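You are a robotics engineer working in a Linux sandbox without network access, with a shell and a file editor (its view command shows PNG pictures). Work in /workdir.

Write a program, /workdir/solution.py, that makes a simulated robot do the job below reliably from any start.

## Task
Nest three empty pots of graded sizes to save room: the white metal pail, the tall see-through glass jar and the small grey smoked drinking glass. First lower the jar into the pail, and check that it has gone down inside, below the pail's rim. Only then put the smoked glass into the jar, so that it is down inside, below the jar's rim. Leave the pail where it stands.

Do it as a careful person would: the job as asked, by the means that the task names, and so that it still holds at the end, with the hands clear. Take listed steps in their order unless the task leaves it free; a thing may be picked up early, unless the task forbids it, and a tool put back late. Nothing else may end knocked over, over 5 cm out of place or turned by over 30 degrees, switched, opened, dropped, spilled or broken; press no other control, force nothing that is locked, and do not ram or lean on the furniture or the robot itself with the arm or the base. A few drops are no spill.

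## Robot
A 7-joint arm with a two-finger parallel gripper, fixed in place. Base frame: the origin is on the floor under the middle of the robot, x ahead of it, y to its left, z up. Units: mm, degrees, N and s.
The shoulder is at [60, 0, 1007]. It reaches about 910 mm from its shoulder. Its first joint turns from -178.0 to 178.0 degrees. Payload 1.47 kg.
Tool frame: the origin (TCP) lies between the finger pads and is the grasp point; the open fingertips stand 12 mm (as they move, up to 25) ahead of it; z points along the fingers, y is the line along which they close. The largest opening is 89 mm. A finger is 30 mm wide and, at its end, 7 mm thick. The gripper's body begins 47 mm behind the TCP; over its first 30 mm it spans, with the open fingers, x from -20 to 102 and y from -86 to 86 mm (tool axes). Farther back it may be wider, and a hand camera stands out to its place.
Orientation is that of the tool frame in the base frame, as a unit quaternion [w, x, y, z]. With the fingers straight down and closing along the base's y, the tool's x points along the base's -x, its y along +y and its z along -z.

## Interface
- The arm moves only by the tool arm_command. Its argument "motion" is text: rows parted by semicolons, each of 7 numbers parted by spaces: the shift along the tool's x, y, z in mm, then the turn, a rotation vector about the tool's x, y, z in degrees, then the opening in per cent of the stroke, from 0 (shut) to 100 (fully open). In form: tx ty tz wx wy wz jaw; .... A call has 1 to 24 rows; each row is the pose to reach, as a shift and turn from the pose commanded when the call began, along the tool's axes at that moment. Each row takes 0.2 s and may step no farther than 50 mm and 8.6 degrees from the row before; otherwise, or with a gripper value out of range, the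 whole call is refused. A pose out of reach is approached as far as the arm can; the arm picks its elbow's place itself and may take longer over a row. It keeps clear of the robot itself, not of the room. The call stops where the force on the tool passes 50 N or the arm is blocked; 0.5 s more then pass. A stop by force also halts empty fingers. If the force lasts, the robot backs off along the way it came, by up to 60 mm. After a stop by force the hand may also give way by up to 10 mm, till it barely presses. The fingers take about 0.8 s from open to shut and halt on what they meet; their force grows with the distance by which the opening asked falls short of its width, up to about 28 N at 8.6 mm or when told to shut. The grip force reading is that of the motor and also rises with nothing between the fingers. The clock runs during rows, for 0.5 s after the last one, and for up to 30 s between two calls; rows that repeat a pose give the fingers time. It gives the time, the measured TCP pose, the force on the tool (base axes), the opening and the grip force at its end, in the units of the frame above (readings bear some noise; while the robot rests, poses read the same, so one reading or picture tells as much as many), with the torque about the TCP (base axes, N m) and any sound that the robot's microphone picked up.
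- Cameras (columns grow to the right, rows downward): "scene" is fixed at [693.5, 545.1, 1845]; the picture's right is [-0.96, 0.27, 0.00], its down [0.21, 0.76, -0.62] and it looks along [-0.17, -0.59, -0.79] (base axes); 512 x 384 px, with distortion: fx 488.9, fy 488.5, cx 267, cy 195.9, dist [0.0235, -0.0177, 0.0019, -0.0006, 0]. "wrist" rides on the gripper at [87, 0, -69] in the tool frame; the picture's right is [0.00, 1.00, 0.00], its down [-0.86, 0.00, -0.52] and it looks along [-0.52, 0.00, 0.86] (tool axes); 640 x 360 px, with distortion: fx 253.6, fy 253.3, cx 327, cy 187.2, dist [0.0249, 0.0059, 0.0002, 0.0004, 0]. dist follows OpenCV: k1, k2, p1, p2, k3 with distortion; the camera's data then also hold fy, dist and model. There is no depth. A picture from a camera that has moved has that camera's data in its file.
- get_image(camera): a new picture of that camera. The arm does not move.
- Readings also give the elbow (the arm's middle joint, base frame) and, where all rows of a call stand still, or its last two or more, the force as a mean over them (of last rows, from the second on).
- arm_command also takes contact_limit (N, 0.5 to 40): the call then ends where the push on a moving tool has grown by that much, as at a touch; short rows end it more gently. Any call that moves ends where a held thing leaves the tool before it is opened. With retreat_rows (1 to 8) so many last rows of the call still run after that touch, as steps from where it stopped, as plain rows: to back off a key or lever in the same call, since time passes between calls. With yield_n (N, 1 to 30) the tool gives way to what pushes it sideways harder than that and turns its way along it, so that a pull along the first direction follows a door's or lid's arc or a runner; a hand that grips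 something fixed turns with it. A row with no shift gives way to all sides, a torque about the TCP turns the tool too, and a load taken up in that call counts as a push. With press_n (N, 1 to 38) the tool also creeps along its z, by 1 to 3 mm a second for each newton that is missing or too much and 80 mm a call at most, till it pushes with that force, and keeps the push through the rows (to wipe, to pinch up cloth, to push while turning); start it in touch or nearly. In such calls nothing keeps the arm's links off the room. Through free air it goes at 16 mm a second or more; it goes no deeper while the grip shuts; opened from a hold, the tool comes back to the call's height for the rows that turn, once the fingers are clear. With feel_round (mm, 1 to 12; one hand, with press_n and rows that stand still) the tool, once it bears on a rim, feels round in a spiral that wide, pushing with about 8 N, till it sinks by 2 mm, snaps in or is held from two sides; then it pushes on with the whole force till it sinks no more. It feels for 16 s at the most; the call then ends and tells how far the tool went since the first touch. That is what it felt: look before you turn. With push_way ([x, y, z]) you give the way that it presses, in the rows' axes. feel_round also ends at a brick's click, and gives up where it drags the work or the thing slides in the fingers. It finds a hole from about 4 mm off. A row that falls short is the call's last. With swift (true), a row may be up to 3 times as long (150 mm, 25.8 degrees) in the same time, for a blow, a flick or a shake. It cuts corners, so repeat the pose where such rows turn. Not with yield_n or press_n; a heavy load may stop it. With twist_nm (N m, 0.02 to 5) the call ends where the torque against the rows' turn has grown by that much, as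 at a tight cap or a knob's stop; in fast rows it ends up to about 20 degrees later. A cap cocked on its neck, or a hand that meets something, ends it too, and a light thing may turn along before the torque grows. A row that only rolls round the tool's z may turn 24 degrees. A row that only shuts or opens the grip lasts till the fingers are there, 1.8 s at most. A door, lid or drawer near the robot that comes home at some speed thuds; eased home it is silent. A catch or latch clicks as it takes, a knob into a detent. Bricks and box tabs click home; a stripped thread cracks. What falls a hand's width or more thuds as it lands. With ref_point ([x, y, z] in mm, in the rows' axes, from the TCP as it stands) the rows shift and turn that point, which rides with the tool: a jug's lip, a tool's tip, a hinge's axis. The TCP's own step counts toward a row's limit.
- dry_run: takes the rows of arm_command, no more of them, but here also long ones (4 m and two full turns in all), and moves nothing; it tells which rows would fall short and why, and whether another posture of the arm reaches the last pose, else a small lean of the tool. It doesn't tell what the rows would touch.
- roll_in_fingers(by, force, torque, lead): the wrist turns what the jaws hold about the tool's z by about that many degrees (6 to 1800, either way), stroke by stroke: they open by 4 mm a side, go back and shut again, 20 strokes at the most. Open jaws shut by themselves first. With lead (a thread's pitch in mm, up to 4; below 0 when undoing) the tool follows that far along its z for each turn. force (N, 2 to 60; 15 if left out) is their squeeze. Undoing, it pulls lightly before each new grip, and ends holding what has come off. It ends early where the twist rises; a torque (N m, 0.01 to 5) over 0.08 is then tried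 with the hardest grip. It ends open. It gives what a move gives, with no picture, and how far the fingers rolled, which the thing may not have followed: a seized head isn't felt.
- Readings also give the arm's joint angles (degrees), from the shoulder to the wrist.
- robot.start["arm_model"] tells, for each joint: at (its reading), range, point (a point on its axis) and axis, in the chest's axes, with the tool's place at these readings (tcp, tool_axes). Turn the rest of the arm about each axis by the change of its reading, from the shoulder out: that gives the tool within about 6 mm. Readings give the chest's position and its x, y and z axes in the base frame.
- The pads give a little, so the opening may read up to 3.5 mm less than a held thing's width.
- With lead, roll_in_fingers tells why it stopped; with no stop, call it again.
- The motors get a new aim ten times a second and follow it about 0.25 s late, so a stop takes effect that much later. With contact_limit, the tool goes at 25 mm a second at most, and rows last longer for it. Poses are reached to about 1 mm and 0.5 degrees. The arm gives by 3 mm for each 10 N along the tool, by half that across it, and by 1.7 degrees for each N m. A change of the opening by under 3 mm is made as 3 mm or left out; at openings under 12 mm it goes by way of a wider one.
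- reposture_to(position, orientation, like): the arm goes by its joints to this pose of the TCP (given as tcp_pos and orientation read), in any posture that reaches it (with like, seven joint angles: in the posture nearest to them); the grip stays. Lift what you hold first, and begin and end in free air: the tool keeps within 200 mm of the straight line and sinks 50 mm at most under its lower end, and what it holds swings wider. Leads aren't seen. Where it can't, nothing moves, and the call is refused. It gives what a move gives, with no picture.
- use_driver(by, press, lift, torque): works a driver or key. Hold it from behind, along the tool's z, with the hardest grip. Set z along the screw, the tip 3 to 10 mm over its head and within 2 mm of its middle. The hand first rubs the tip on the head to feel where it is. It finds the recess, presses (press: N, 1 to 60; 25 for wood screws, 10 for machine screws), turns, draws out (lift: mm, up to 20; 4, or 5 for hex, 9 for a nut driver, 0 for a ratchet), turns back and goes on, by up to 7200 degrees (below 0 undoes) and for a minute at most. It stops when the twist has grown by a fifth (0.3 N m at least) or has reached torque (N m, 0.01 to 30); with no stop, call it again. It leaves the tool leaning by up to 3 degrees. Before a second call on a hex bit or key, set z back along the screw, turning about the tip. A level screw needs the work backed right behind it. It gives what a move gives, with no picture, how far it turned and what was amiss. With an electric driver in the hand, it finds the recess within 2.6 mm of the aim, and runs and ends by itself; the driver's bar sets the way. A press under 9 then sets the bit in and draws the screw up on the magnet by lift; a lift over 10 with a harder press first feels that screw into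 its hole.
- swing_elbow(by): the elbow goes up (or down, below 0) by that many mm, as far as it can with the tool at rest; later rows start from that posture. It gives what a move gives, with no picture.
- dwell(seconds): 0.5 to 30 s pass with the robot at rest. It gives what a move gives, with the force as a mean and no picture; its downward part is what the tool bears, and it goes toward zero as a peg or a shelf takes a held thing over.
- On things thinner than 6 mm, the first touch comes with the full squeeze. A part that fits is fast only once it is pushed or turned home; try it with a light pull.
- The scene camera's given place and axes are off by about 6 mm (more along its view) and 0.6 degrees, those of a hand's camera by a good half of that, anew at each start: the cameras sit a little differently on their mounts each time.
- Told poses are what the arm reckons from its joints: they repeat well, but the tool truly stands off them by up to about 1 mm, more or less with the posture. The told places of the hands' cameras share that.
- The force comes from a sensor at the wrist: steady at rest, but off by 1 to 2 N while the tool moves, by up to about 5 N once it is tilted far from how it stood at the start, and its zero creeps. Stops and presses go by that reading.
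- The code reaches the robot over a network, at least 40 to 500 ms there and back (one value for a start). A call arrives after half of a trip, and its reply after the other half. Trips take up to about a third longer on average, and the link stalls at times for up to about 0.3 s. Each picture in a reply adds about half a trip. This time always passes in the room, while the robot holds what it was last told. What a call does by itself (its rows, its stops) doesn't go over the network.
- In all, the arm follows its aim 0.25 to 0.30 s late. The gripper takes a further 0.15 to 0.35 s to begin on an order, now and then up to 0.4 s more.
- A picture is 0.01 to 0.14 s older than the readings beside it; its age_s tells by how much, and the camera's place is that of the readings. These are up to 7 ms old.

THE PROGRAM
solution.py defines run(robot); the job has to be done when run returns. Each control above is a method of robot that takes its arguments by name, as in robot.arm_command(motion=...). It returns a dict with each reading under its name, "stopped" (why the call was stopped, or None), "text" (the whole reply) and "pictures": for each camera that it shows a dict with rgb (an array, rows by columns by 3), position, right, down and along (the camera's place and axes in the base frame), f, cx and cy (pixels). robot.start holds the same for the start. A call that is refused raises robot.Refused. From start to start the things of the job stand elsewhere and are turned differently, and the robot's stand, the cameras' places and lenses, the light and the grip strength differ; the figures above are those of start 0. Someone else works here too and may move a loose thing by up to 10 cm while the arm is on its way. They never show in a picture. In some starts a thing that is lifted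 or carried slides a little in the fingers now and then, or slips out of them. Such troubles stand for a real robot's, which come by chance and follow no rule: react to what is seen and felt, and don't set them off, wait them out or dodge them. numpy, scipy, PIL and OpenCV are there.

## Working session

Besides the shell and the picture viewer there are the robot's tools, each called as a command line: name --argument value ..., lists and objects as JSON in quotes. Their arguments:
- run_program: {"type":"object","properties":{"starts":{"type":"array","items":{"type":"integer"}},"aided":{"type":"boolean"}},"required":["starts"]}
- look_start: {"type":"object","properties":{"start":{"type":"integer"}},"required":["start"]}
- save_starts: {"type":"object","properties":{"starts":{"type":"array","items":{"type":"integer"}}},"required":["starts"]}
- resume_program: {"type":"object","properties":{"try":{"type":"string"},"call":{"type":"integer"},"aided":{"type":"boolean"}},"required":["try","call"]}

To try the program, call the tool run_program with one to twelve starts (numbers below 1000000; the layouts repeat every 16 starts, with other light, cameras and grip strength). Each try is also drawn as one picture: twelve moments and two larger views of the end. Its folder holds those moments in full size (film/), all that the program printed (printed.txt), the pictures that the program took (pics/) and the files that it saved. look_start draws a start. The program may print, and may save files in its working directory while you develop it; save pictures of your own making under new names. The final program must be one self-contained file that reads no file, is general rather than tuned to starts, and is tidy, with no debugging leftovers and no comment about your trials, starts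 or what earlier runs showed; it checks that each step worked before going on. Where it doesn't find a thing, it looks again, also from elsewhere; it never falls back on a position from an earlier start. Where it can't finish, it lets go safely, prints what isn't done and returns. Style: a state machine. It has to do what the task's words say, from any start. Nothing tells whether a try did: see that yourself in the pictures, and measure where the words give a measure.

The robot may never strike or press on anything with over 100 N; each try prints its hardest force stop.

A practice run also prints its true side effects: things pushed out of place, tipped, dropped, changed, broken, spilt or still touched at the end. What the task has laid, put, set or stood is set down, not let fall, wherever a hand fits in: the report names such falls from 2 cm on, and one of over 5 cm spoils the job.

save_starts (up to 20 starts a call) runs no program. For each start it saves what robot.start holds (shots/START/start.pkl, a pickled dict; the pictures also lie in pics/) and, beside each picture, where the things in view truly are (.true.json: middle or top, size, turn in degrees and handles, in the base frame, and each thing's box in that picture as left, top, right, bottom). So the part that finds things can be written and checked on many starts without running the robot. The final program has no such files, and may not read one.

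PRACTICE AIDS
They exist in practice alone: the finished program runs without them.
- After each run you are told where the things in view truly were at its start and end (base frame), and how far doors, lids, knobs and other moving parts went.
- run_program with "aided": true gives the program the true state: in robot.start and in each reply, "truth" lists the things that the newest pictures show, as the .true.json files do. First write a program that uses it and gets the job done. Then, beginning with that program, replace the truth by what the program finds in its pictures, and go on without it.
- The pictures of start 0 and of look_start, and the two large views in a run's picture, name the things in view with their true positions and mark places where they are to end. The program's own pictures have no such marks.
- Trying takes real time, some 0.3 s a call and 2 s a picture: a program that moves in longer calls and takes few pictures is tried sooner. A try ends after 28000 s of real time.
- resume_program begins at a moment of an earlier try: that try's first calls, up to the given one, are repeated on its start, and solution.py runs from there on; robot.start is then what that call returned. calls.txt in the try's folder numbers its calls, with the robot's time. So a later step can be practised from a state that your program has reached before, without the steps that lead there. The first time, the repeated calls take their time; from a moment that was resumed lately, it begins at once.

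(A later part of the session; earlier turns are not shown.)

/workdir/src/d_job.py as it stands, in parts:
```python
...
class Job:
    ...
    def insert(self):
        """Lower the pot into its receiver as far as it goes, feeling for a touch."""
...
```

run_program --starts '[5,9,10,11,12,13,14,15]' --aided true

```text
start 5: the program ran to its end; ended at 111 s after 69 calls; force stops 0; side effects: none; picture: runs/016_start5/film.png
truly, at the start (base frame, mm): tall glass jar middle [829.0, -138.0, 1013.0], turned 63.0 degrees; detergent pail middle [633.0, 106.0, 1028.0], turned 176.0 degrees; smoked glass middle [616.0, -97.0, 961.0], turned -18.0 degrees
truly, at the end (base frame, mm): tall glass jar middle [649.0, 93.0, 1015.0], turned 90.0 degrees; detergent pail middle [633.0, 106.0, 1028.0], turned 176.0 degrees; smoked glass middle [648.0, 82.0, 967.0], turned -23.0 degrees
truly, parts that move: green soap dispenser pump slides from 0 (shut) to 13 (open) mm: -0 at the start, -0 to -0 on the way, -0 at the end; pink soap dispenser pump slides from 0 (shut) to 13 (open) mm: -0 at the start, -0 to -0 on the way, -0 at the end; cream hinged tin lid turns from 0 (shut) to 105 (open) degrees: -0 at the start, -0 to -0 on the way, -0 at the end
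[767.5, -140.1, 1245.3] gap 88.9 {'p': [633.0, 106.0], 'j': [829.0, -138.0], 's': [616.0, -97.0]}
approach jar -> PINCH | call 19 t 27.0 cpu 0.3 p [800.0, -95.2, 1140.5] gap 41.6 (-10, 31, -1, 1)
pinch jar -> LIFT | call 23 t 34.9 cpu 0.0 p [840.6, -92.1, 1077.0] gap 12.8 {'p': [633.0, 106.0], 'j': [829.0, -138.0], 's': [616.0, -97.0]}
   held shift [3. 1. 1.] tilt 4 expected 4 gap 12.8
lift jar -> CARRY | call 25 t 37.2 cpu 0.0 p [829.9, -90.2, 1130.8] gap 12.8 
   held shift [-1.  0. -0.] tilt 1 expected 1 gap 12.8
carry jar -> INSERT | call 28 t 44.6 cpu 0.0 p [621.1, 151.9, 1298.5] gap 12.8 
   held shift [ 0. -1.  1.] tilt 0 expected 0 gap 12.8
   call 33 stop: stopped in row 10: the force on the tool changed by as much as was ask  p [637.7, 137.5, 1084.1] F [-0.3, -0.4, -3.0] gap 12.8
   held shift [1. 0. 0.] tilt 3 expected 3 gap 12.8
insert jar -> RELEASE | call 34 t 59.7 cpu 0.3 p [637.7, 137.5, 1084.1] gap 12.8 {'p': [633.0, 106.0], 'j': [829.0, -138.0], 's': [616.0, -97.0]}
release jar -> INSPECT | call 37 t 66.5 cpu 0.0 p [580.7, 96.0, 1189.5] gap 22.4 
inspect smoked glass -> SEARCH | call 41 t 70.5 cpu 0.0 p [592.2, 90.9, 1234.6] gap 88.9 {'p': [633.0, 106.0], 'j': [649.0, 95.0], 's': [616.0, -97.0]}
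search smoked glass -> APPROACH | call 43 t 72.8 cpu 0.0 p [571.4, -98.7, 1252.9] gap 88.9 {'p': [633.0, 106.0], 'j': [649.0, 95.0], 's': [616.0, -97.0]}
approach smoked glass -> PINCH | call 48 t 78.4 cpu 0.4 p [596.0, -126.6, 1040.3] gap 44.0 (-10, 15, 1, 1)
pinch smoked glass -> LIFT | call 52 t 84.5 cpu 0.0 p [607.0, -125.8, 997.4] gap 9.7 {'p': [633.0, 106.0], 'j': [649.0, 95.0], 's': [616.0, -97.0]}
   held shift [-1. -0.  1.] tilt 2 expected 0 gap 9.7
lift smoked glass -> CARRY | call 54 t 86.5 cpu 0.0 p [606.4, -125.7, 1048.0] gap 9.7 
   held shift [-0.  0.  1.] tilt 2 expected 0 gap 9.7
carry smoked glass -> INSERT | call 57 t 92.6 cpu 0.0 p [643.2, 66.0, 1219.1] gap 9.2 
   held shift [ 2. -0. -1.] tilt 5 expected 0 gap 9.2
   held shift [0. 0. 1.] tilt 4 expected 2 gap 9.2
insert smoked glass -> RELEASE | call 62 t 100.9 cpu 0.6 p [643.0, 74.8, 1104.2] gap 9.2 {'p': [633.0, 106.0], 'j': [649.0, 95.0], 's': [616.0, -97.0]}
release smoked glass -> INSPECT | call 65 t 106.6 cpu 0.0 p [620.1, 74.5, 1189.0] gap 19.6 
The jar is down inside the pail and the smoked glass is down inside the jar.
inspect smoked glass -> END | call 69 t 110.4 cpu 0.0 p [592.8, 90.2, 1235.8] gap 88.4 {'p': [633.0, 106.0], 'j': [649.0, 93.0], 's': [648.0, 82.0]}

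start 9: the program ran to its end; ended at 107 s after 69 calls; force stops 0; side effects: none; picture: runs/016_start9/film.png
truly, at the start (base frame, mm): tall glass jar middle [738.0, 66.0, 1013.0], turned 6.0 degrees; detergent pail middle [482.0, 305.0, 1028.0], turned 110.0 degrees; smoked glass middle [728.0, -89.0, 961.0], turned -89.0 degrees
truly, at the end (base frame, mm): tall glass jar middle [495.0, 295.0, 1015.0], turned 42.0 degrees; detergent pail middle [482.0, 305.0, 1028.0], turned 110.0 degrees; smoked glass middle [494.0, 305.0, 967.0], turned -29.0 degrees
truly, parts that move: green soap dispenser pump slides from 0 (shut) to 13 (open) mm: -0 at the start, -0 to -0 on the way, -0 at the end; pink soap dispenser pump slides from 0 (shut) to 13 (open) mm: -0 at the start, -0 to -0 on the way, -0 at the end
94.0, 52.6, 1250.4] gap 88.8 {'p': [482.0, 305.0], 'j': [738.0, 66.0], 's': [728.0, -89.0]}
approach jar -> PINCH | call 19 t 27.2 cpu 0.5 p [709.8, 100.3, 1142.4] gap 41.4 (6, 22, -1, 1)
pinch jar -> LIFT | call 23 t 33.7 cpu 0.0 p [734.9, 112.5, 1079.3] gap 11.8 {'p': [482.0, 305.0], 'j': [738.0, 66.0], 's': [728.0, -89.0]}
   held shift [ 3. -1.  1.] tilt 0 expected 1 gap 11.8
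lift jar -> CARRY | call 25 t 35.7 cpu 0.0 p [734.7, 112.5, 1128.6] gap 11.8 
   held shift [-1.  1. -1.] tilt 8 expected 8 gap 11.8
carry jar -> INSERT | call 28 t 42.2 cpu 0.0 p [453.2, 341.5, 1300.4] gap 11.8 
   held shift [ 0. -1.  0.] tilt 0 expected 0 gap 11.8
   call 33 stop: stopped in row 10: the force on the tool changed by as much as was ask  p [465.1, 325.9, 1084.8] F [1.6, 0.1, -1.7] gap 11.8
   held shift [0. 0. 0.] tilt 2 expected 2 gap 11.8
insert jar -> RELEASE | call 34 t 56.1 cpu 0.3 p [465.1, 325.9, 1084.8] gap 11.8 {'p': [482.0, 305.0], 'j': [738.0, 66.0], 's': [728.0, -89.0]}
release jar -> INSPECT | call 37 t 61.9 cpu 0.0 p [447.6, 281.5, 1189.5] gap 21.5 
inspect smoked glass -> SEARCH | call 41 t 65.4 cpu 0.0 p [451.2, 273.3, 1234.8] gap 88.4 {'p': [482.0, 305.0], 'j': [496.0, 293.0], 's': [728.0, -89.0]}
search smoked glass -> APPROACH | call 43 t 68.9 cpu 0.0 p [683.1, -92.3, 1253.3] gap 88.4 {'p': [482.0, 305.0], 'j': [496.0, 293.0], 's': [728.0, -89.0]}
approach smoked glass -> PINCH | call 48 t 74.9 cpu 0.4 p [718.5, -54.3, 1040.1] gap 44.0 (-8, 15, -1, 1)
pinch smoked glass -> LIFT | call 52 t 80.3 cpu 0.0 p [729.0, -58.8, 997.8] gap 9.6 {'p': [482.0, 305.0], 'j': [496.0, 293.0], 's': [728.0, -89.0]}
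   held shift [-0. -1.  2.] tilt 2 expected 0 gap 9.6
lift smoked glass -> CARRY | call 54 t 82.0 cpu 0.0 p [729.4, -58.7, 1047.4] gap 9.6 
   held shift [ 0.  1. -0.] tilt 5 expected 4 gap 9.2
carry smoked glass -> INSERT | call 57 t 89.6 cpu 0.0 p [470.5, 311.0, 1219.9] gap 9.2 
   held shift [-1.  0. -0.] tilt 2 expected 0 gap 9.2
   held shift [ 0. -0.  0.] tilt 2 expected 1 gap 9.2
insert smoked glass -> RELEASE | call 62 t 97.9 cpu 0.6 p [480.6, 305.8, 1090.8] gap 9.2 {'p': [482.0, 305.0], 'j': [496.0, 293.0], 's': [728.0, -89.0]}
release smoked glass -> INSPECT | call 65 t 103.7 cpu 0.0 p [457.9, 289.3, 1189.2] gap 19.6 
The jar is down inside the pail and the smoked glass is down inside the jar.
inspect smoked glass -> END | call 69 t 106.8 cpu 0.0 p [451.5, 274.0, 1234.2] gap 88.8 {'p': [482.0, 305.0], 'j': [495.0, 295.0], 's': [494.0, 305.0]}

start 10: the program ran to its end; ended at 115 s after 78 calls; force stops 0; side effects: none; picture: runs/016_start10/film.png
truly, at the start (base frame, mm): tall glass jar middle [649.0, 403.0, 1013.0], turned 78.0 degrees; detergent pail middle [369.0, 614.0, 1028.0], turned -111.0 degrees; smoked glass middle [687.0, 224.0, 961.0], turned 97.0 degrees
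truly, at the end (base frame, mm): tall glass jar middle [387.0, 622.0, 1015.0], turned 113.0 degrees; detergent pail middle [369.0, 614.0, 1028.0], turned -111.0 degrees; smoked glass middle [379.0, 640.0, 967.0], turned 156.0 degrees; sealed softener can middle [571.0, 751.0, 1066.0], turned -48.0 degrees; cream hinged tin lid middle [239.0, 820.0, 988.0], turned to -0.0 degrees (shut 0.0, open 105.0); cream hinged tin middle [240.0, 820.0, 955.0], turned -45.0 degrees
truly, parts that move: cream hinged tin lid turns from 0 (shut) to 105 (open) degrees: -0 at the start, -0 to -0 on the way, -0 at the end; green soap dispenser pump slides from 0 (shut) to 13 (open) mm: -0 at the start, -0 to -0 on the way, -0 at the end; pink soap dispenser pump slides from 0 (shut) to 13 (open) mm: -0 at the start, -0 to -0 on the way, -0 at the end; sink tap spout turns from -60 (shut) to 60 (open) degrees: 0 at the start, 0 to 0 on the way, 0 at the end
370.5, 1251.4] gap 88.8 {'p': [369.0, 614.0], 'j': [689.0, 443.0], 's': [687.0, 224.0]}
approach jar -> PINCH | call 28 t 34.3 cpu 0.3 p [640.9, 454.5, 1141.6] gap 42.0 (35, 28, -1, 1)
pinch jar -> LIFT | call 32 t 41.5 cpu 0.0 p [662.9, 482.1, 1077.2] gap 13.5 {'p': [369.0, 614.0], 'j': [689.0, 443.0], 's': [687.0, 224.0]}
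   held shift [3. 1. 1.] tilt 4 expected 4 gap 13.5
lift jar -> CARRY | call 34 t 43.3 cpu 0.0 p [654.1, 475.9, 1131.6] gap 13.5 
   held shift [ 0. -1.  0.] tilt 3 expected 3 gap 13.5
carry jar -> INSERT | call 37 t 50.8 cpu 0.0 p [315.6, 607.8, 1303.4] gap 13.5 
   held shift [-0. -0.  0.] tilt 9 expected 9 gap 13.5
   call 42 stop: stopped in row 9: the force on the tool changed by as much as was aske  p [347.4, 634.0, 1085.0] F [0.5, -0.4, -3.2] gap 13.5
   held shift [-0.  0. -1.] tilt 4 expected 4 gap 13.5
insert jar -> RELEASE | call 43 t 65.9 cpu 0.4 p [347.4, 634.0, 1085.0] gap 13.5 {'p': [369.0, 614.0], 'j': [689.0, 443.0], 's': [687.0, 224.0]}
release jar -> INSPECT | call 46 t 71.6 cpu 0.0 p [348.6, 572.0, 1190.4] gap 23.2 
inspect smoked glass -> SEARCH | call 50 t 74.4 cpu 0.0 p [355.8, 573.1, 1235.5] gap 88.8 {'p': [369.0, 614.0], 'j': [389.0, 620.0], 's': [687.0, 224.0]}
search smoked glass -> APPROACH | call 52 t 77.5 cpu 0.0 p [648.6, 200.6, 1250.5] gap 88.8 {'p': [369.0, 614.0], 'j': [389.0, 620.0], 's': [687.0, 224.0]}
approach smoked glass -> PINCH | call 57 t 82.5 cpu 0.4 p [662.8, 249.3, 1039.5] gap 44.5 (20, 15, -1, 1)
pinch smoked glass -> LIFT | call 61 t 88.1 cpu 0.0 p [673.9, 250.8, 996.6] gap 9.5 {'p': [369.0, 614.0], 'j': [389.0, 620.0], 's': [687.0, 224.0]}
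   held shift [ 1. -0.  2.] tilt 2 expected 0 gap 9.5
lift smoked glass -> CARRY | call 63 t 90.0 cpu 0.0 p [674.1, 251.7, 1047.5] gap 9.5 
   held shift [ 0. -1. -1.] tilt 4 expected 3 gap 9.5
carry smoked glass -> INSERT | call 66 t 97.6 cpu 0.0 p [355.1, 608.6, 1220.4] gap 9.5 
   held shift [-0.  0.  0.] tilt 13 expected 12 gap 9.5
   held shift [0. 0. 1.] tilt 2 expected 0 gap 9.5
insert smoked glass -> RELEASE | call 71 t 107.2 cpu 0.6 p [368.3, 622.4, 1096.5] gap 9.5 {'p': [369.0, 614.0], 'j': [389.0, 620.0], 's': [687.0, 224.0]}
release smoked glass -> INSPECT | call 74 t 111.9 cpu 0.0 p [361.0, 607.0, 1152.7] gap 18.8 
The jar is down inside the pail and the smoked glass is down inside the jar.
inspect smoked glass -> END | call 78 t 114.8 cpu 0.0 p [355.9, 572.4, 1235.3] gap 88.8 {'p': [369.0, 614.0], 'j': [387.0, 622.0], 's': [379.0, 640.0]}

start 11: the program ran to its end; ended at 133 s after 69 calls; force stops 0; side effects: none; picture: runs/016_start11/film.png
truly, at the start (base frame, mm): tall glass jar middle [845.0, -119.0, 1013.0], turned 0.0 degrees; detergent pail middle [732.0, 172.0, 1028.0], turned -164.0 degrees; smoked glass middle [667.0, -94.0, 961.0], turned 146.0 degrees
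truly, at the end (base frame, mm): tall glass jar middle [748.0, 165.0, 1015.0], turned 32.0 degrees; detergent pail middle [731.0, 172.0, 1028.0], turned -164.0 degrees; smoked glass middle [747.0, 171.0, 967.0], turned 174.0 degrees; sealed softener can middle [1085.0, 177.0, 1066.0], turned -93.0 degrees; cream hinged tin lid middle [899.0, 460.0, 988.0], turned to -0.0 degrees (shut 0.0, open 105.0)
truly, parts that move: cream hinged tin lid turns from 0 (shut) to 105 (open) degrees: -0 at the start, -0 to -0 on the way, -0 at the end; green soap dispenser pump slides from 0 (shut) to 13 (open) mm: -0 at the start, -0 to -0 on the way, -0 at the end; pink soap dispenser pump slides from 0 (shut) to 13 (open) mm: -0 at the start, -0 to -0 on the way, -0 at the end
2.9, 1241.0] gap 88.7 {'p': [732.0, 172.0], 'j': [845.0, -119.0], 's': [667.0, -94.0]}
approach jar -> PINCH | call 19 t 33.1 cpu 0.3 p [810.4, -75.8, 1140.6] gap 42.4 (-9, 34, -1, 1)
pinch jar -> LIFT | call 23 t 42.3 cpu 0.0 p [855.0, -72.6, 1077.4] gap 14.8 {'p': [732.0, 172.0], 'j': [845.0, -119.0], 's': [667.0, -94.0]}
   held shift [ 4. -0.  2.] tilt 4 expected 4 gap 14.4
lift jar -> CARRY | call 25 t 44.6 cpu 0.0 p [844.0, -71.4, 1130.6] gap 14.4 
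   held shift [-0.  1. -0.] tilt 0 expected 0 gap 14.4
carry jar -> INSERT | call 28 t 53.1 cpu 0.0 p [700.3, 210.7, 1306.7] gap 14.4 
   held shift [ 0. -0. -1.] tilt 6 expected 6 gap 14.4
   call 33 stop: stopped in row 9: the force on the tool changed by as much as was aske  p [736.8, 204.1, 1084.6] F [0.2, -0.7, -2.0] gap 14.4
   held shift [1. 0. 1.] tilt 3 expected 3 gap 14.4
insert jar -> RELEASE | call 34 t 69.5 cpu 0.3 p [736.8, 204.1, 1084.6] gap 14.4 {'p': [732.0, 172.0], 'j': [845.0, -119.0], 's': [667.0, -94.0]}
release jar -> INSPECT | call 37 t 77.2 cpu 0.0 p [676.5, 158.9, 1189.2] gap 24.3 
inspect smoked glass -> SEARCH | call 41 t 82.0 cpu 0.0 p [692.6, 153.9, 1234.9] gap 88.7 {'p': [731.0, 172.0], 'j': [749.0, 163.0], 's': [667.0, -94.0]}
search smoked glass -> APPROACH | call 43 t 85.2 cpu 0.0 p [620.8, -95.3, 1251.2] gap 88.7 {'p': [731.0, 172.0], 'j': [749.0, 163.0], 's': [667.0, -94.0]}
approach smoked glass -> PINCH | call 48 t 92.0 cpu 0.4 p [657.5, -59.2, 1038.0] gap 43.5 (-9, 15, -1, 1)
pinch smoked glass -> LIFT | call 52 t 99.6 cpu 0.0 p [668.3, -63.2, 997.1] gap 8.7 {'p': [731.0, 172.0], 'j': [749.0, 163.0], 's': [667.0, -94.0]}
   held shift [0. 0. 2.] tilt 3 expected 0 gap 8.7
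lift smoked glass -> CARRY | call 54 t 101.6 cpu 0.0 p [668.0, -63.3, 1047.7] gap 8.7 
   held shift [-1. -0.  0.] tilt 4 expected 3 gap 8.7
carry smoked glass -> INSERT | call 57 t 110.2 cpu 0.0 p [719.1, 181.1, 1221.3] gap 8.7 
   held shift [ 0. -0. -0.] tilt 14 expected 13 gap 8.7
   held shift [1. 1. 0.] tilt 5 expected 1 gap 8.4
insert smoked glass -> RELEASE | call 62 t 121.3 cpu 0.6 p [736.6, 181.2, 1096.4] gap 8.4 {'p': [731.0, 172.0], 'j': [749.0, 163.0], 's': [667.0, -94.0]}
release smoked glass -> INSPECT | call 65 t 127.8 cpu 0.0 p [720.3, 176.6, 1150.3] gap 18.4 
The jar is down inside the pail and the smoked glass is down inside the jar.
inspect smoked glass -> END | call 69 t 132.5 cpu 0.0 p [690.9, 153.9, 1234.5] gap 88.7 {'p': [731.0, 172.0], 'j': [748.0, 165.0], 's': [747.0, 171.0]}

start 12: the program ran to its end; ended at 135 s after 77 calls; force stops 0; side effects: none; picture: runs/016_start12/film.png
truly, at the start (base frame, mm): tall glass jar middle [780.0, -97.0, 1013.0], turned 58.0 degrees; detergent pail middle [482.0, 197.0, 1028.0], turned 167.0 degrees; smoked glass middle [672.0, -234.0, 961.0], turned -78.0 degrees
truly, at the end (base frame, mm): tall glass jar middle [493.0, 187.0, 1015.0], turned 93.0 degrees; detergent pail middle [482.0, 197.0, 1028.0], turned 167.0 degrees; smoked glass middle [496.0, 202.0, 967.0], turned -40.0 degrees
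truly, parts that move: green soap dispenser pump slides from 0 (shut) to 13 (open) mm: -0 at the start, -0 to -0 on the way, -0 at the end; pink soap dispenser pump slides from 0 (shut) to 13 (open) mm: -0 at the start, -0 to -0 on the way, -0 at the end
 12.0
lift jar -> CARRY | call 25 t 40.8 cpu 0.0 p [787.7, -50.8, 1128.8] gap 12.0 
   held shift [-0. -1. -0.] tilt 6 expected 6 gap 12.0
carry jar -> INSERT | call 28 t 49.0 cpu 0.0 p [464.1, 238.5, 1301.4] gap 12.0 
   held shift [-0.  1.  0.] tilt 0 expected 0 gap 12.0
   call 33 stop: stopped in row 11: the force on the tool changed by as much as was ask  p [476.8, 224.0, 1083.2] F [0.7, -0.2, -2.9] gap 12.0
   held shift [ 1. -1.  0.] tilt 2 expected 2 gap 12.0
insert jar -> RELEASE | call 34 t 64.3 cpu 0.3 p [476.8, 224.0, 1083.2] gap 12.0 {'p': [482.0, 197.0], 'j': [780.0, -97.0], 's': [672.0, -234.0]}
release jar -> INSPECT | call 37 t 71.3 cpu 0.0 p [439.7, 182.6, 1190.5] gap 21.7 
inspect smoked glass -> SEARCH | call 41 t 75.4 cpu 0.0 p [446.9, 172.1, 1234.9] gap 88.7 {'p': [482.0, 197.0], 'j': [494.0, 184.0], 's': [672.0, -234.0]}
search smoked glass -> APPROACH | call 43 t 79.5 cpu 0.0 p [626.5, -226.9, 1251.5] gap 88.7 {'p': [482.0, 197.0], 'j': [494.0, 184.0], 's': [672.0, -234.0]}
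approach smoked glass -> WITHDRAW | call 48 t 86.7 cpu 0.3 p [671.2, -197.9, 1039.0] gap 44.1 (-21, 15, -1, 1)
withdraw smoked glass -> SEARCH | call 49 t 89.5 cpu 0.0 p [635.9, -173.7, 1189.5] gap 44.1 
search smoked glass -> APPROACH | call 51 t 92.5 cpu 0.0 p [627.8, -226.7, 1251.5] gap 88.7 {'p': [482.0, 197.0], 'j': [494.0, 184.0], 's': [639.0, -171.0]}
approach smoked glass -> PINCH | call 56 t 99.0 cpu 0.4 p [634.5, -135.9, 1039.9] gap 44.1 (-16, 15, -1, 1)
pinch smoked glass -> LIFT | call 60 t 105.7 cpu 0.0 p [643.9, -140.9, 998.6] gap 9.1 {'p': [482.0, 197.0], 'j': [494.0, 184.0], 's': [639.0, -171.0]}
   held shift [-0.  3.  1.] tilt 1 expected 0 gap 9.1
lift smoked glass -> CARRY | call 62 t 107.8 cpu 0.0 p [644.6, -140.4, 1048.4] gap 9.1 
   held shift [0. 0. 1.] tilt 1 expected 1 gap 9.1
carry smoked glass -> INSERT | call 65 t 115.8 cpu 0.0 p [473.3, 203.4, 1219.9] gap 9.1 
   held shift [ 1. -0. -1.] tilt 1 expected 0 gap 9.1
   held shift [-0. -0.  2.] tilt 1 expected 2 gap 9.1
insert smoked glass -> RELEASE | call 70 t 124.7 cpu 0.6 p [480.7, 199.2, 1094.3] gap 9.1 {'p': [482.0, 197.0], 'j': [494.0, 184.0], 's': [639.0, -171.0]}
release smoked glass -> INSPECT | call 73 t 130.7 cpu 0.0 p [458.0, 185.4, 1189.7] gap 18.8 
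The jar is down inside the pail and the smoked glass is down inside the jar.
inspect smoked glass -> END | call 77 t 134.6 cpu 0.0 p [446.6, 171.7, 1234.9] gap 88.7 {'p': [482.0, 197.0], 'j': [493.0, 187.0], 's': [496.0, 202.0]}

start 13: the program ran to its end; ended at 108 s after 69 calls; force stops 0; side effects: none; picture: runs/016_start13/film.png
truly, at the start (base frame, mm): tall glass jar middle [722.0, -200.0, 1013.0], turned -42.0 degrees; detergent pail middle [580.0, 104.0, 1028.0], turned 56.0 degrees; smoked glass middle [782.0, -341.0, 961.0], turned 31.0 degrees
truly, at the end (base frame, mm): tall glass jar middle [590.0, 93.0, 1015.0], turned -11.0 degrees; detergent pail middle [580.0, 104.0, 1028.0], turned 56.0 degrees; smoked glass middle [600.0, 110.0, 967.0], turned 65.0 degrees
truly, parts that move: green soap dispenser pump slides from 0 (shut) to 13 (open) mm: -0 at the start, -0 to -0 on the way, -0 at the end; cream hinged tin lid turns from 0 (shut) to 105 (open) degrees: -0 at the start, -0 to -0 on the way, -0 at the end
gap 88.8 {'p': [580.0, 104.0], 'j': [722.0, -200.0], 's': [782.0, -341.0]}
approach jar -> PINCH | call 19 t 25.4 cpu 0.4 p [708.8, -157.3, 1142.5] gap 42.0 (-17, 22, -1, 1)
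pinch jar -> LIFT | call 23 t 32.8 cpu 0.0 p [735.8, -155.1, 1080.1] gap 14.1 {'p': [580.0, 104.0], 'j': [722.0, -200.0], 's': [782.0, -341.0]}
   held shift [1. 1. 2.] tilt 1 expected 1 gap 14.1
lift jar -> CARRY | call 25 t 34.8 cpu 0.0 p [735.8, -154.5, 1128.9] gap 14.1 
   held shift [ 0. -1. -0.] tilt 8 expected 8 gap 14.1
carry jar -> INSERT | call 28 t 41.4 cpu 0.0 p [564.0, 148.3, 1299.9] gap 13.2 
   held shift [ 1.  1. -2.] tilt 0 expected 0 gap 13.2
   call 33 stop: stopped in row 10: the force on the tool changed by as much as was ask  p [576.5, 129.7, 1087.2] F [0.0, -0.8, -2.7] gap 13.2
   held shift [ 1. -0. -0.] tilt 2 expected 2 gap 13.2
insert jar -> RELEASE | call 34 t 55.2 cpu 0.3 p [576.5, 129.7, 1087.2] gap 13.2 {'p': [580.0, 104.0], 'j': [722.0, -200.0], 's': [782.0, -341.0]}
release jar -> INSPECT | call 37 t 61.5 cpu 0.0 p [541.1, 98.5, 1189.4] gap 22.9 
inspect smoked glass -> SEARCH | call 41 t 64.5 cpu 0.0 p [539.7, 90.0, 1234.5] gap 88.8 {'p': [580.0, 104.0], 'j': [591.0, 89.0], 's': [782.0, -341.0]}
search smoked glass -> APPROACH | call 43 t 68.9 cpu 0.0 p [714.1, -325.4, 1242.7] gap 88.8 {'p': [580.0, 104.0], 'j': [591.0, 89.0], 's': [782.0, -341.0]}
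approach smoked glass -> PINCH | call 48 t 75.7 cpu 0.2 p [772.2, -300.2, 1036.8] gap 44.1 (-25, 27, -1, 1)
pinch smoked glass -> LIFT | call 52 t 81.5 cpu 0.0 p [790.2, -311.5, 996.4] gap 11.5 {'p': [580.0, 104.0], 'j': [591.0, 89.0], 's': [782.0, -341.0]}
   held shift [-1.  1.  2.] tilt 4 expected 3 gap 11.5
lift smoked glass -> CARRY | call 54 t 83.4 cpu 0.0 p [787.3, -310.3, 1047.5] gap 11.5 
   held shift [ 3. -1.  1.] tilt 9 expected 0 gap 10.1
carry smoked glass -> INSERT | call 57 t 91.0 cpu 0.0 p [572.9, 113.9, 1217.7] gap 10.1 
   held shift [ 0.  0. -0.] tilt 9 expected 0 gap 10.1
   held shift [0. 1. 1.] tilt 9 expected 2 gap 10.1
insert smoked glass -> RELEASE | call 62 t 99.2 cpu 0.6 p [578.8, 106.2, 1096.8] gap 10.1 {'p': [580.0, 104.0], 'j': [591.0, 89.0], 's': [782.0, -341.0]}
release smoked glass -> INSPECT | call 65 t 104.7 cpu 0.0 p [533.2, 89.1, 1189.5] gap 19.9 
The jar is down inside the pail and the smoked glass is down inside the jar.
inspect smoked glass -> END | call 69 t 108.0 cpu 0.0 p [540.3, 87.8, 1234.8] gap 88.8 {'p': [580.0, 104.0], 'j': [590.0, 93.0], 's': [600.0, 110.0]}

start 14: the program ran to its end; ended at 121 s after 77 calls; force stops 0; side effects: none; picture: runs/016_start14/film.png
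truly, at the start (base frame, mm): tall glass jar middle [587.0, -126.0, 1013.0], turned -81.0 degrees; detergent pail middle [564.0, 141.0, 1028.0], turned 64.0 degrees; smoked glass middle [800.0, -260.0, 961.0], turned 138.0 degrees
truly, at the end (base frame, mm): tall glass jar middle [571.0, 129.0, 1015.0], turned -32.0 degrees; detergent pail middle [564.0, 141.0, 1028.0], turned 64.0 degrees; smoked glass middle [573.0, 143.0, 967.0], turned 161.0 degrees
truly, parts that move: cream hinged tin lid turns from 0 (shut) to 105 (open) degrees: -0 at the start, -0 to -0 on the way, -0 at the end; green soap dispenser pump slides from 0 (shut) to 13 (open) mm: -0 at the start, -0 to -0 on the way, -0 at the end; pink soap dispenser pump slides from 0 (shut) to 13 (open) mm: -0 at the start, -0 to -0 on the way, -0 at the end; sink tap spout turns from -60 (shut) to 60 (open) degrees: 0 at the start, 0 to 0 on the way, 0 at the end
8 {'p': [564.0, 141.0], 'j': [637.0, -97.0], 's': [800.0, -260.0]}
approach jar -> PINCH | call 27 t 34.5 cpu 0.5 p [630.0, -52.4, 1143.3] gap 41.7 (-25, 22, -1, 1)
pinch jar -> LIFT | call 31 t 41.8 cpu 0.0 p [657.4, -54.7, 1079.4] gap 14.4 {'p': [564.0, 141.0], 'j': [637.0, -97.0], 's': [800.0, -260.0]}
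   held shift [2. 0. 1.] tilt 0 expected 0 gap 14.4
lift jar -> CARRY | call 33 t 43.8 cpu 0.0 p [657.7, -54.0, 1129.2] gap 14.4 
   held shift [ 0. -0. -1.] tilt 5 expected 5 gap 14.4
carry jar -> INSERT | call 36 t 51.3 cpu 0.0 p [550.0, 186.0, 1300.3] gap 14.1 
   held shift [ 5.  2. -4.] tilt 3 expected 0 gap 14.1
   call 41 stop: stopped in row 10: the force on the tool changed by as much as was ask  p [557.2, 165.7, 1089.9] F [-0.5, 0.1, -2.2] gap 14.4
   held shift [-1. -0. -1.] tilt 2 expected 3 gap 14.4
insert jar -> RELEASE | call 42 t 66.8 cpu 0.3 p [557.2, 165.7, 1089.9] gap 14.4 {'p': [564.0, 141.0], 'j': [637.0, -97.0], 's': [800.0, -260.0]}
release jar -> INSPECT | call 45 t 73.9 cpu 0.0 p [532.9, 137.7, 1189.6] gap 24.0 
inspect smoked glass -> SEARCH | call 49 t 77.5 cpu 0.0 p [524.5, 121.9, 1234.6] gap 88.8 {'p': [564.0, 141.0], 'j': [572.0, 125.0], 's': [800.0, -260.0]}
search smoked glass -> APPROACH | call 51 t 81.6 cpu 0.0 p [739.9, -251.1, 1246.9] gap 88.8 {'p': [564.0, 141.0], 'j': [572.0, 125.0], 's': [800.0, -260.0]}
approach smoked glass -> PINCH | call 56 t 87.4 cpu 0.3 p [778.4, -225.1, 1038.4] gap 44.1 (-4, 24, -1, 1)
pinch smoked glass -> LIFT | call 60 t 93.5 cpu 0.0 p [797.0, -230.1, 995.7] gap 10.8 {'p': [564.0, 141.0], 'j': [572.0, 125.0], 's': [800.0, -260.0]}
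   held shift [-2. -0.  2.] tilt 3 expected 2 gap 10.8
lift smoked glass -> CARRY | call 62 t 95.5 cpu 0.0 p [794.7, -229.9, 1046.2] gap 10.8 
   held shift [-0.  0. -0.] tilt 3 expected 0 gap 10.8
carry smoked glass -> INSERT | call 65 t 103.2 cpu 0.0 p [555.0, 149.0, 1216.2] gap 10.5 
   held shift [ 2. -0. -2.] tilt 4 expected 0 gap 10.5
   held shift [ 0. -1.  2.] tilt 4 expected 0 gap 10.5
insert smoked glass -> RELEASE | call 70 t 111.8 cpu 0.6 p [558.8, 142.9, 1096.5] gap 10.5 {'p': [564.0, 141.0], 'j': [572.0, 125.0], 's': [800.0, -260.0]}
release smoked glass -> INSPECT | call 73 t 117.3 cpu 0.0 p [519.9, 127.3, 1189.7] gap 20.4 
The jar is down inside the pail and the smoked glass is down inside the jar.
inspect smoked glass -> END | call 77 t 120.9 cpu 0.0 p [525.6, 122.0, 1234.7] gap 88.8 {'p': [564.0, 141.0], 'j': [571.0, 129.0], 's': [573.0, 143.0]}

start 15: the program ran to its end; ended at 100 s after 69 calls; force stops 0; side effects: none; picture: runs/016_start15/film.png
truly, at the start (base frame, mm): tall glass jar middle [801.0, -174.0, 1013.0], turned 166.0 degrees; detergent pail middle [642.0, 50.0, 1028.0], turned 163.0 degrees; smoked glass middle [672.0, -338.0, 961.0], turned 54.0 degrees
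truly, at the end (base frame, mm): tall glass jar middle [649.0, 37.0, 1015.0], turned -170.0 degrees; detergent pail middle [642.0, 50.0, 1028.0], turned 163.0 degrees; smoked glass middle [650.0, 52.0, 967.0], turned 80.0 degrees
truly, parts that move: cream hinged tin lid turns from 0 (shut) to 105 (open) degrees: -0 at the start, -0 to -0 on the way, -0 at the end
9, -172.0, 1246.6] gap 88.9 {'p': [642.0, 50.0], 'j': [801.0, -174.0], 's': [672.0, -338.0]}
approach jar -> PINCH | call 19 t 22.2 cpu 0.3 p [777.4, -130.1, 1141.0] gap 42.6 (-13, 28, -1, 1)
pinch jar -> LIFT | call 23 t 28.7 cpu 0.0 p [813.8, -128.6, 1078.9] gap 12.5 {'p': [642.0, 50.0], 'j': [801.0, -174.0], 's': [672.0, -338.0]}
   held shift [1. 2. 1.] tilt 3 expected 3 gap 12.5
lift jar -> CARRY | call 25 t 30.6 cpu 0.0 p [805.9, -127.5, 1131.8] gap 12.5 
   held shift [12.  2. -5.] tilt 28 expected 20 gap 11.8
carry jar -> INSERT | call 28 t 37.2 cpu 0.0 p [612.9, 88.9, 1313.7] gap 11.8 
   held shift [ 0.  0. -1.] tilt 4 expected 7 gap 11.8
   call 33 stop: stopped in row 10: the force on the tool changed by as much as was ask  p [639.0, 75.7, 1091.5] F [0.1, -0.3, -2.1] gap 11.8
   held shift [-0. -1.  0.] tilt 4 expected 2 gap 11.8
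insert jar -> RELEASE | call 34 t 52.2 cpu 0.3 p [639.0, 75.7, 1091.5] gap 11.8 {'p': [642.0, 50.0], 'j': [801.0, -174.0], 's': [672.0, -338.0]}
release jar -> INSPECT | call 37 t 57.7 cpu 0.0 p [611.9, 53.0, 1189.2] gap 21.7 
inspect smoked glass -> SEARCH | call 41 t 60.6 cpu 0.0 p [599.1, 39.0, 1234.9] gap 88.9 {'p': [642.0, 50.0], 'j': [650.0, 34.0], 's': [672.0, -338.0]}
search smoked glass -> APPROACH | call 43 t 63.6 cpu 0.0 p [628.2, -324.9, 1250.8] gap 88.9 {'p': [642.0, 50.0], 'j': [650.0, 34.0], 's': [672.0, -338.0]}
approach smoked glass -> PINCH | call 48 t 69.3 cpu 0.3 p [665.8, -303.3, 1039.8] gap 44.5 (-14, 15, -1, 1)
pinch smoked glass -> LIFT | call 52 t 75.4 cpu 0.0 p [675.7, -308.1, 997.7] gap 8.0 {'p': [642.0, 50.0], 'j': [650.0, 34.0], 's': [672.0, -338.0]}
   held shift [ 1.  1. -0.] tilt 3 expected 0 gap 8.0
lift smoked glass -> CARRY | call 54 t 77.3 cpu 0.0 p [675.4, -308.3, 1047.9] gap 8.0 
   held shift [-0. -1.  1.] tilt 5 expected 2 gap 8.0
carry smoked glass -> INSERT | call 57 t 83.8 cpu 0.0 p [634.9, 60.2, 1221.0] gap 7.6 
   held shift [ 2.  1. -2.] tilt 5 expected 0 gap 7.6
   held shift [-0. -1.  1.] tilt 5 expected 0 gap 7.6
insert smoked glass -> RELEASE | call 62 t 91.7 cpu 0.6 p [639.9, 53.0, 1094.3] gap 7.6 {'p': [642.0, 50.0], 'j': [650.0, 34.0], 's': [672.0, -338.0]}
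release smoked glass -> INSPECT | call 65 t 96.6 cpu 0.0 p [613.9, 50.2, 1188.8] gap 17.5 
The jar is down inside the pail and the smoked glass is down inside the jar.
inspect smoked glass -> END | call 69 t 99.8 cpu 0.0 p [600.3, 38.4, 1235.6] gap 88.5 {'p': [642.0, 50.0], 'j': [649.0, 37.0], 's': [650.0, 52.0]}
```

```bash
cd /workdir; cat > dev/data.py <<'E'
import pickle, glob, cv2, numpy as np
def load(run):
    L=pickle.load(open(f'/workdir/runs/{run}/log.pkl','rb'))
    for l in L: l['run']=run
    return L
def pic(l):
    p=dict(l['pic']); p['rgb']=cv2.imdecode(p['rgb'],1); return p
def sheet(ims,cols,name,size=None):
    if size: ims=[cv2.resize(im,size,interpolation=cv2.INTER_AREA) for im in ims]
    while len(ims)%cols: ims.append(np.zeros_like(ims[0]))
    cv2.imwrite(f'/workdir/dev/v/{name}.png',np.vstack([np.hstack(ims[i:i+cols]) for i in range(0,len(ims),cols)])[...,::-1])
E
python3 - <<'E'
import sys; sys.path.insert(0,'dev')
from data import *
L=load('015_start0')
ims=[]
for l in L:
    if l['cam']=='wrist':
        im=pic(l)['rgb'].copy(); cv2.putText(im,f"{l['n']} {l['state']}",(5,15),0,0.5,(0,255,0),1); ims.append(im)
print(len(ims))
sheet(ims[:12],3,'a'); sheet(ims[12:],3,'b')
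E
```

```text
25
```

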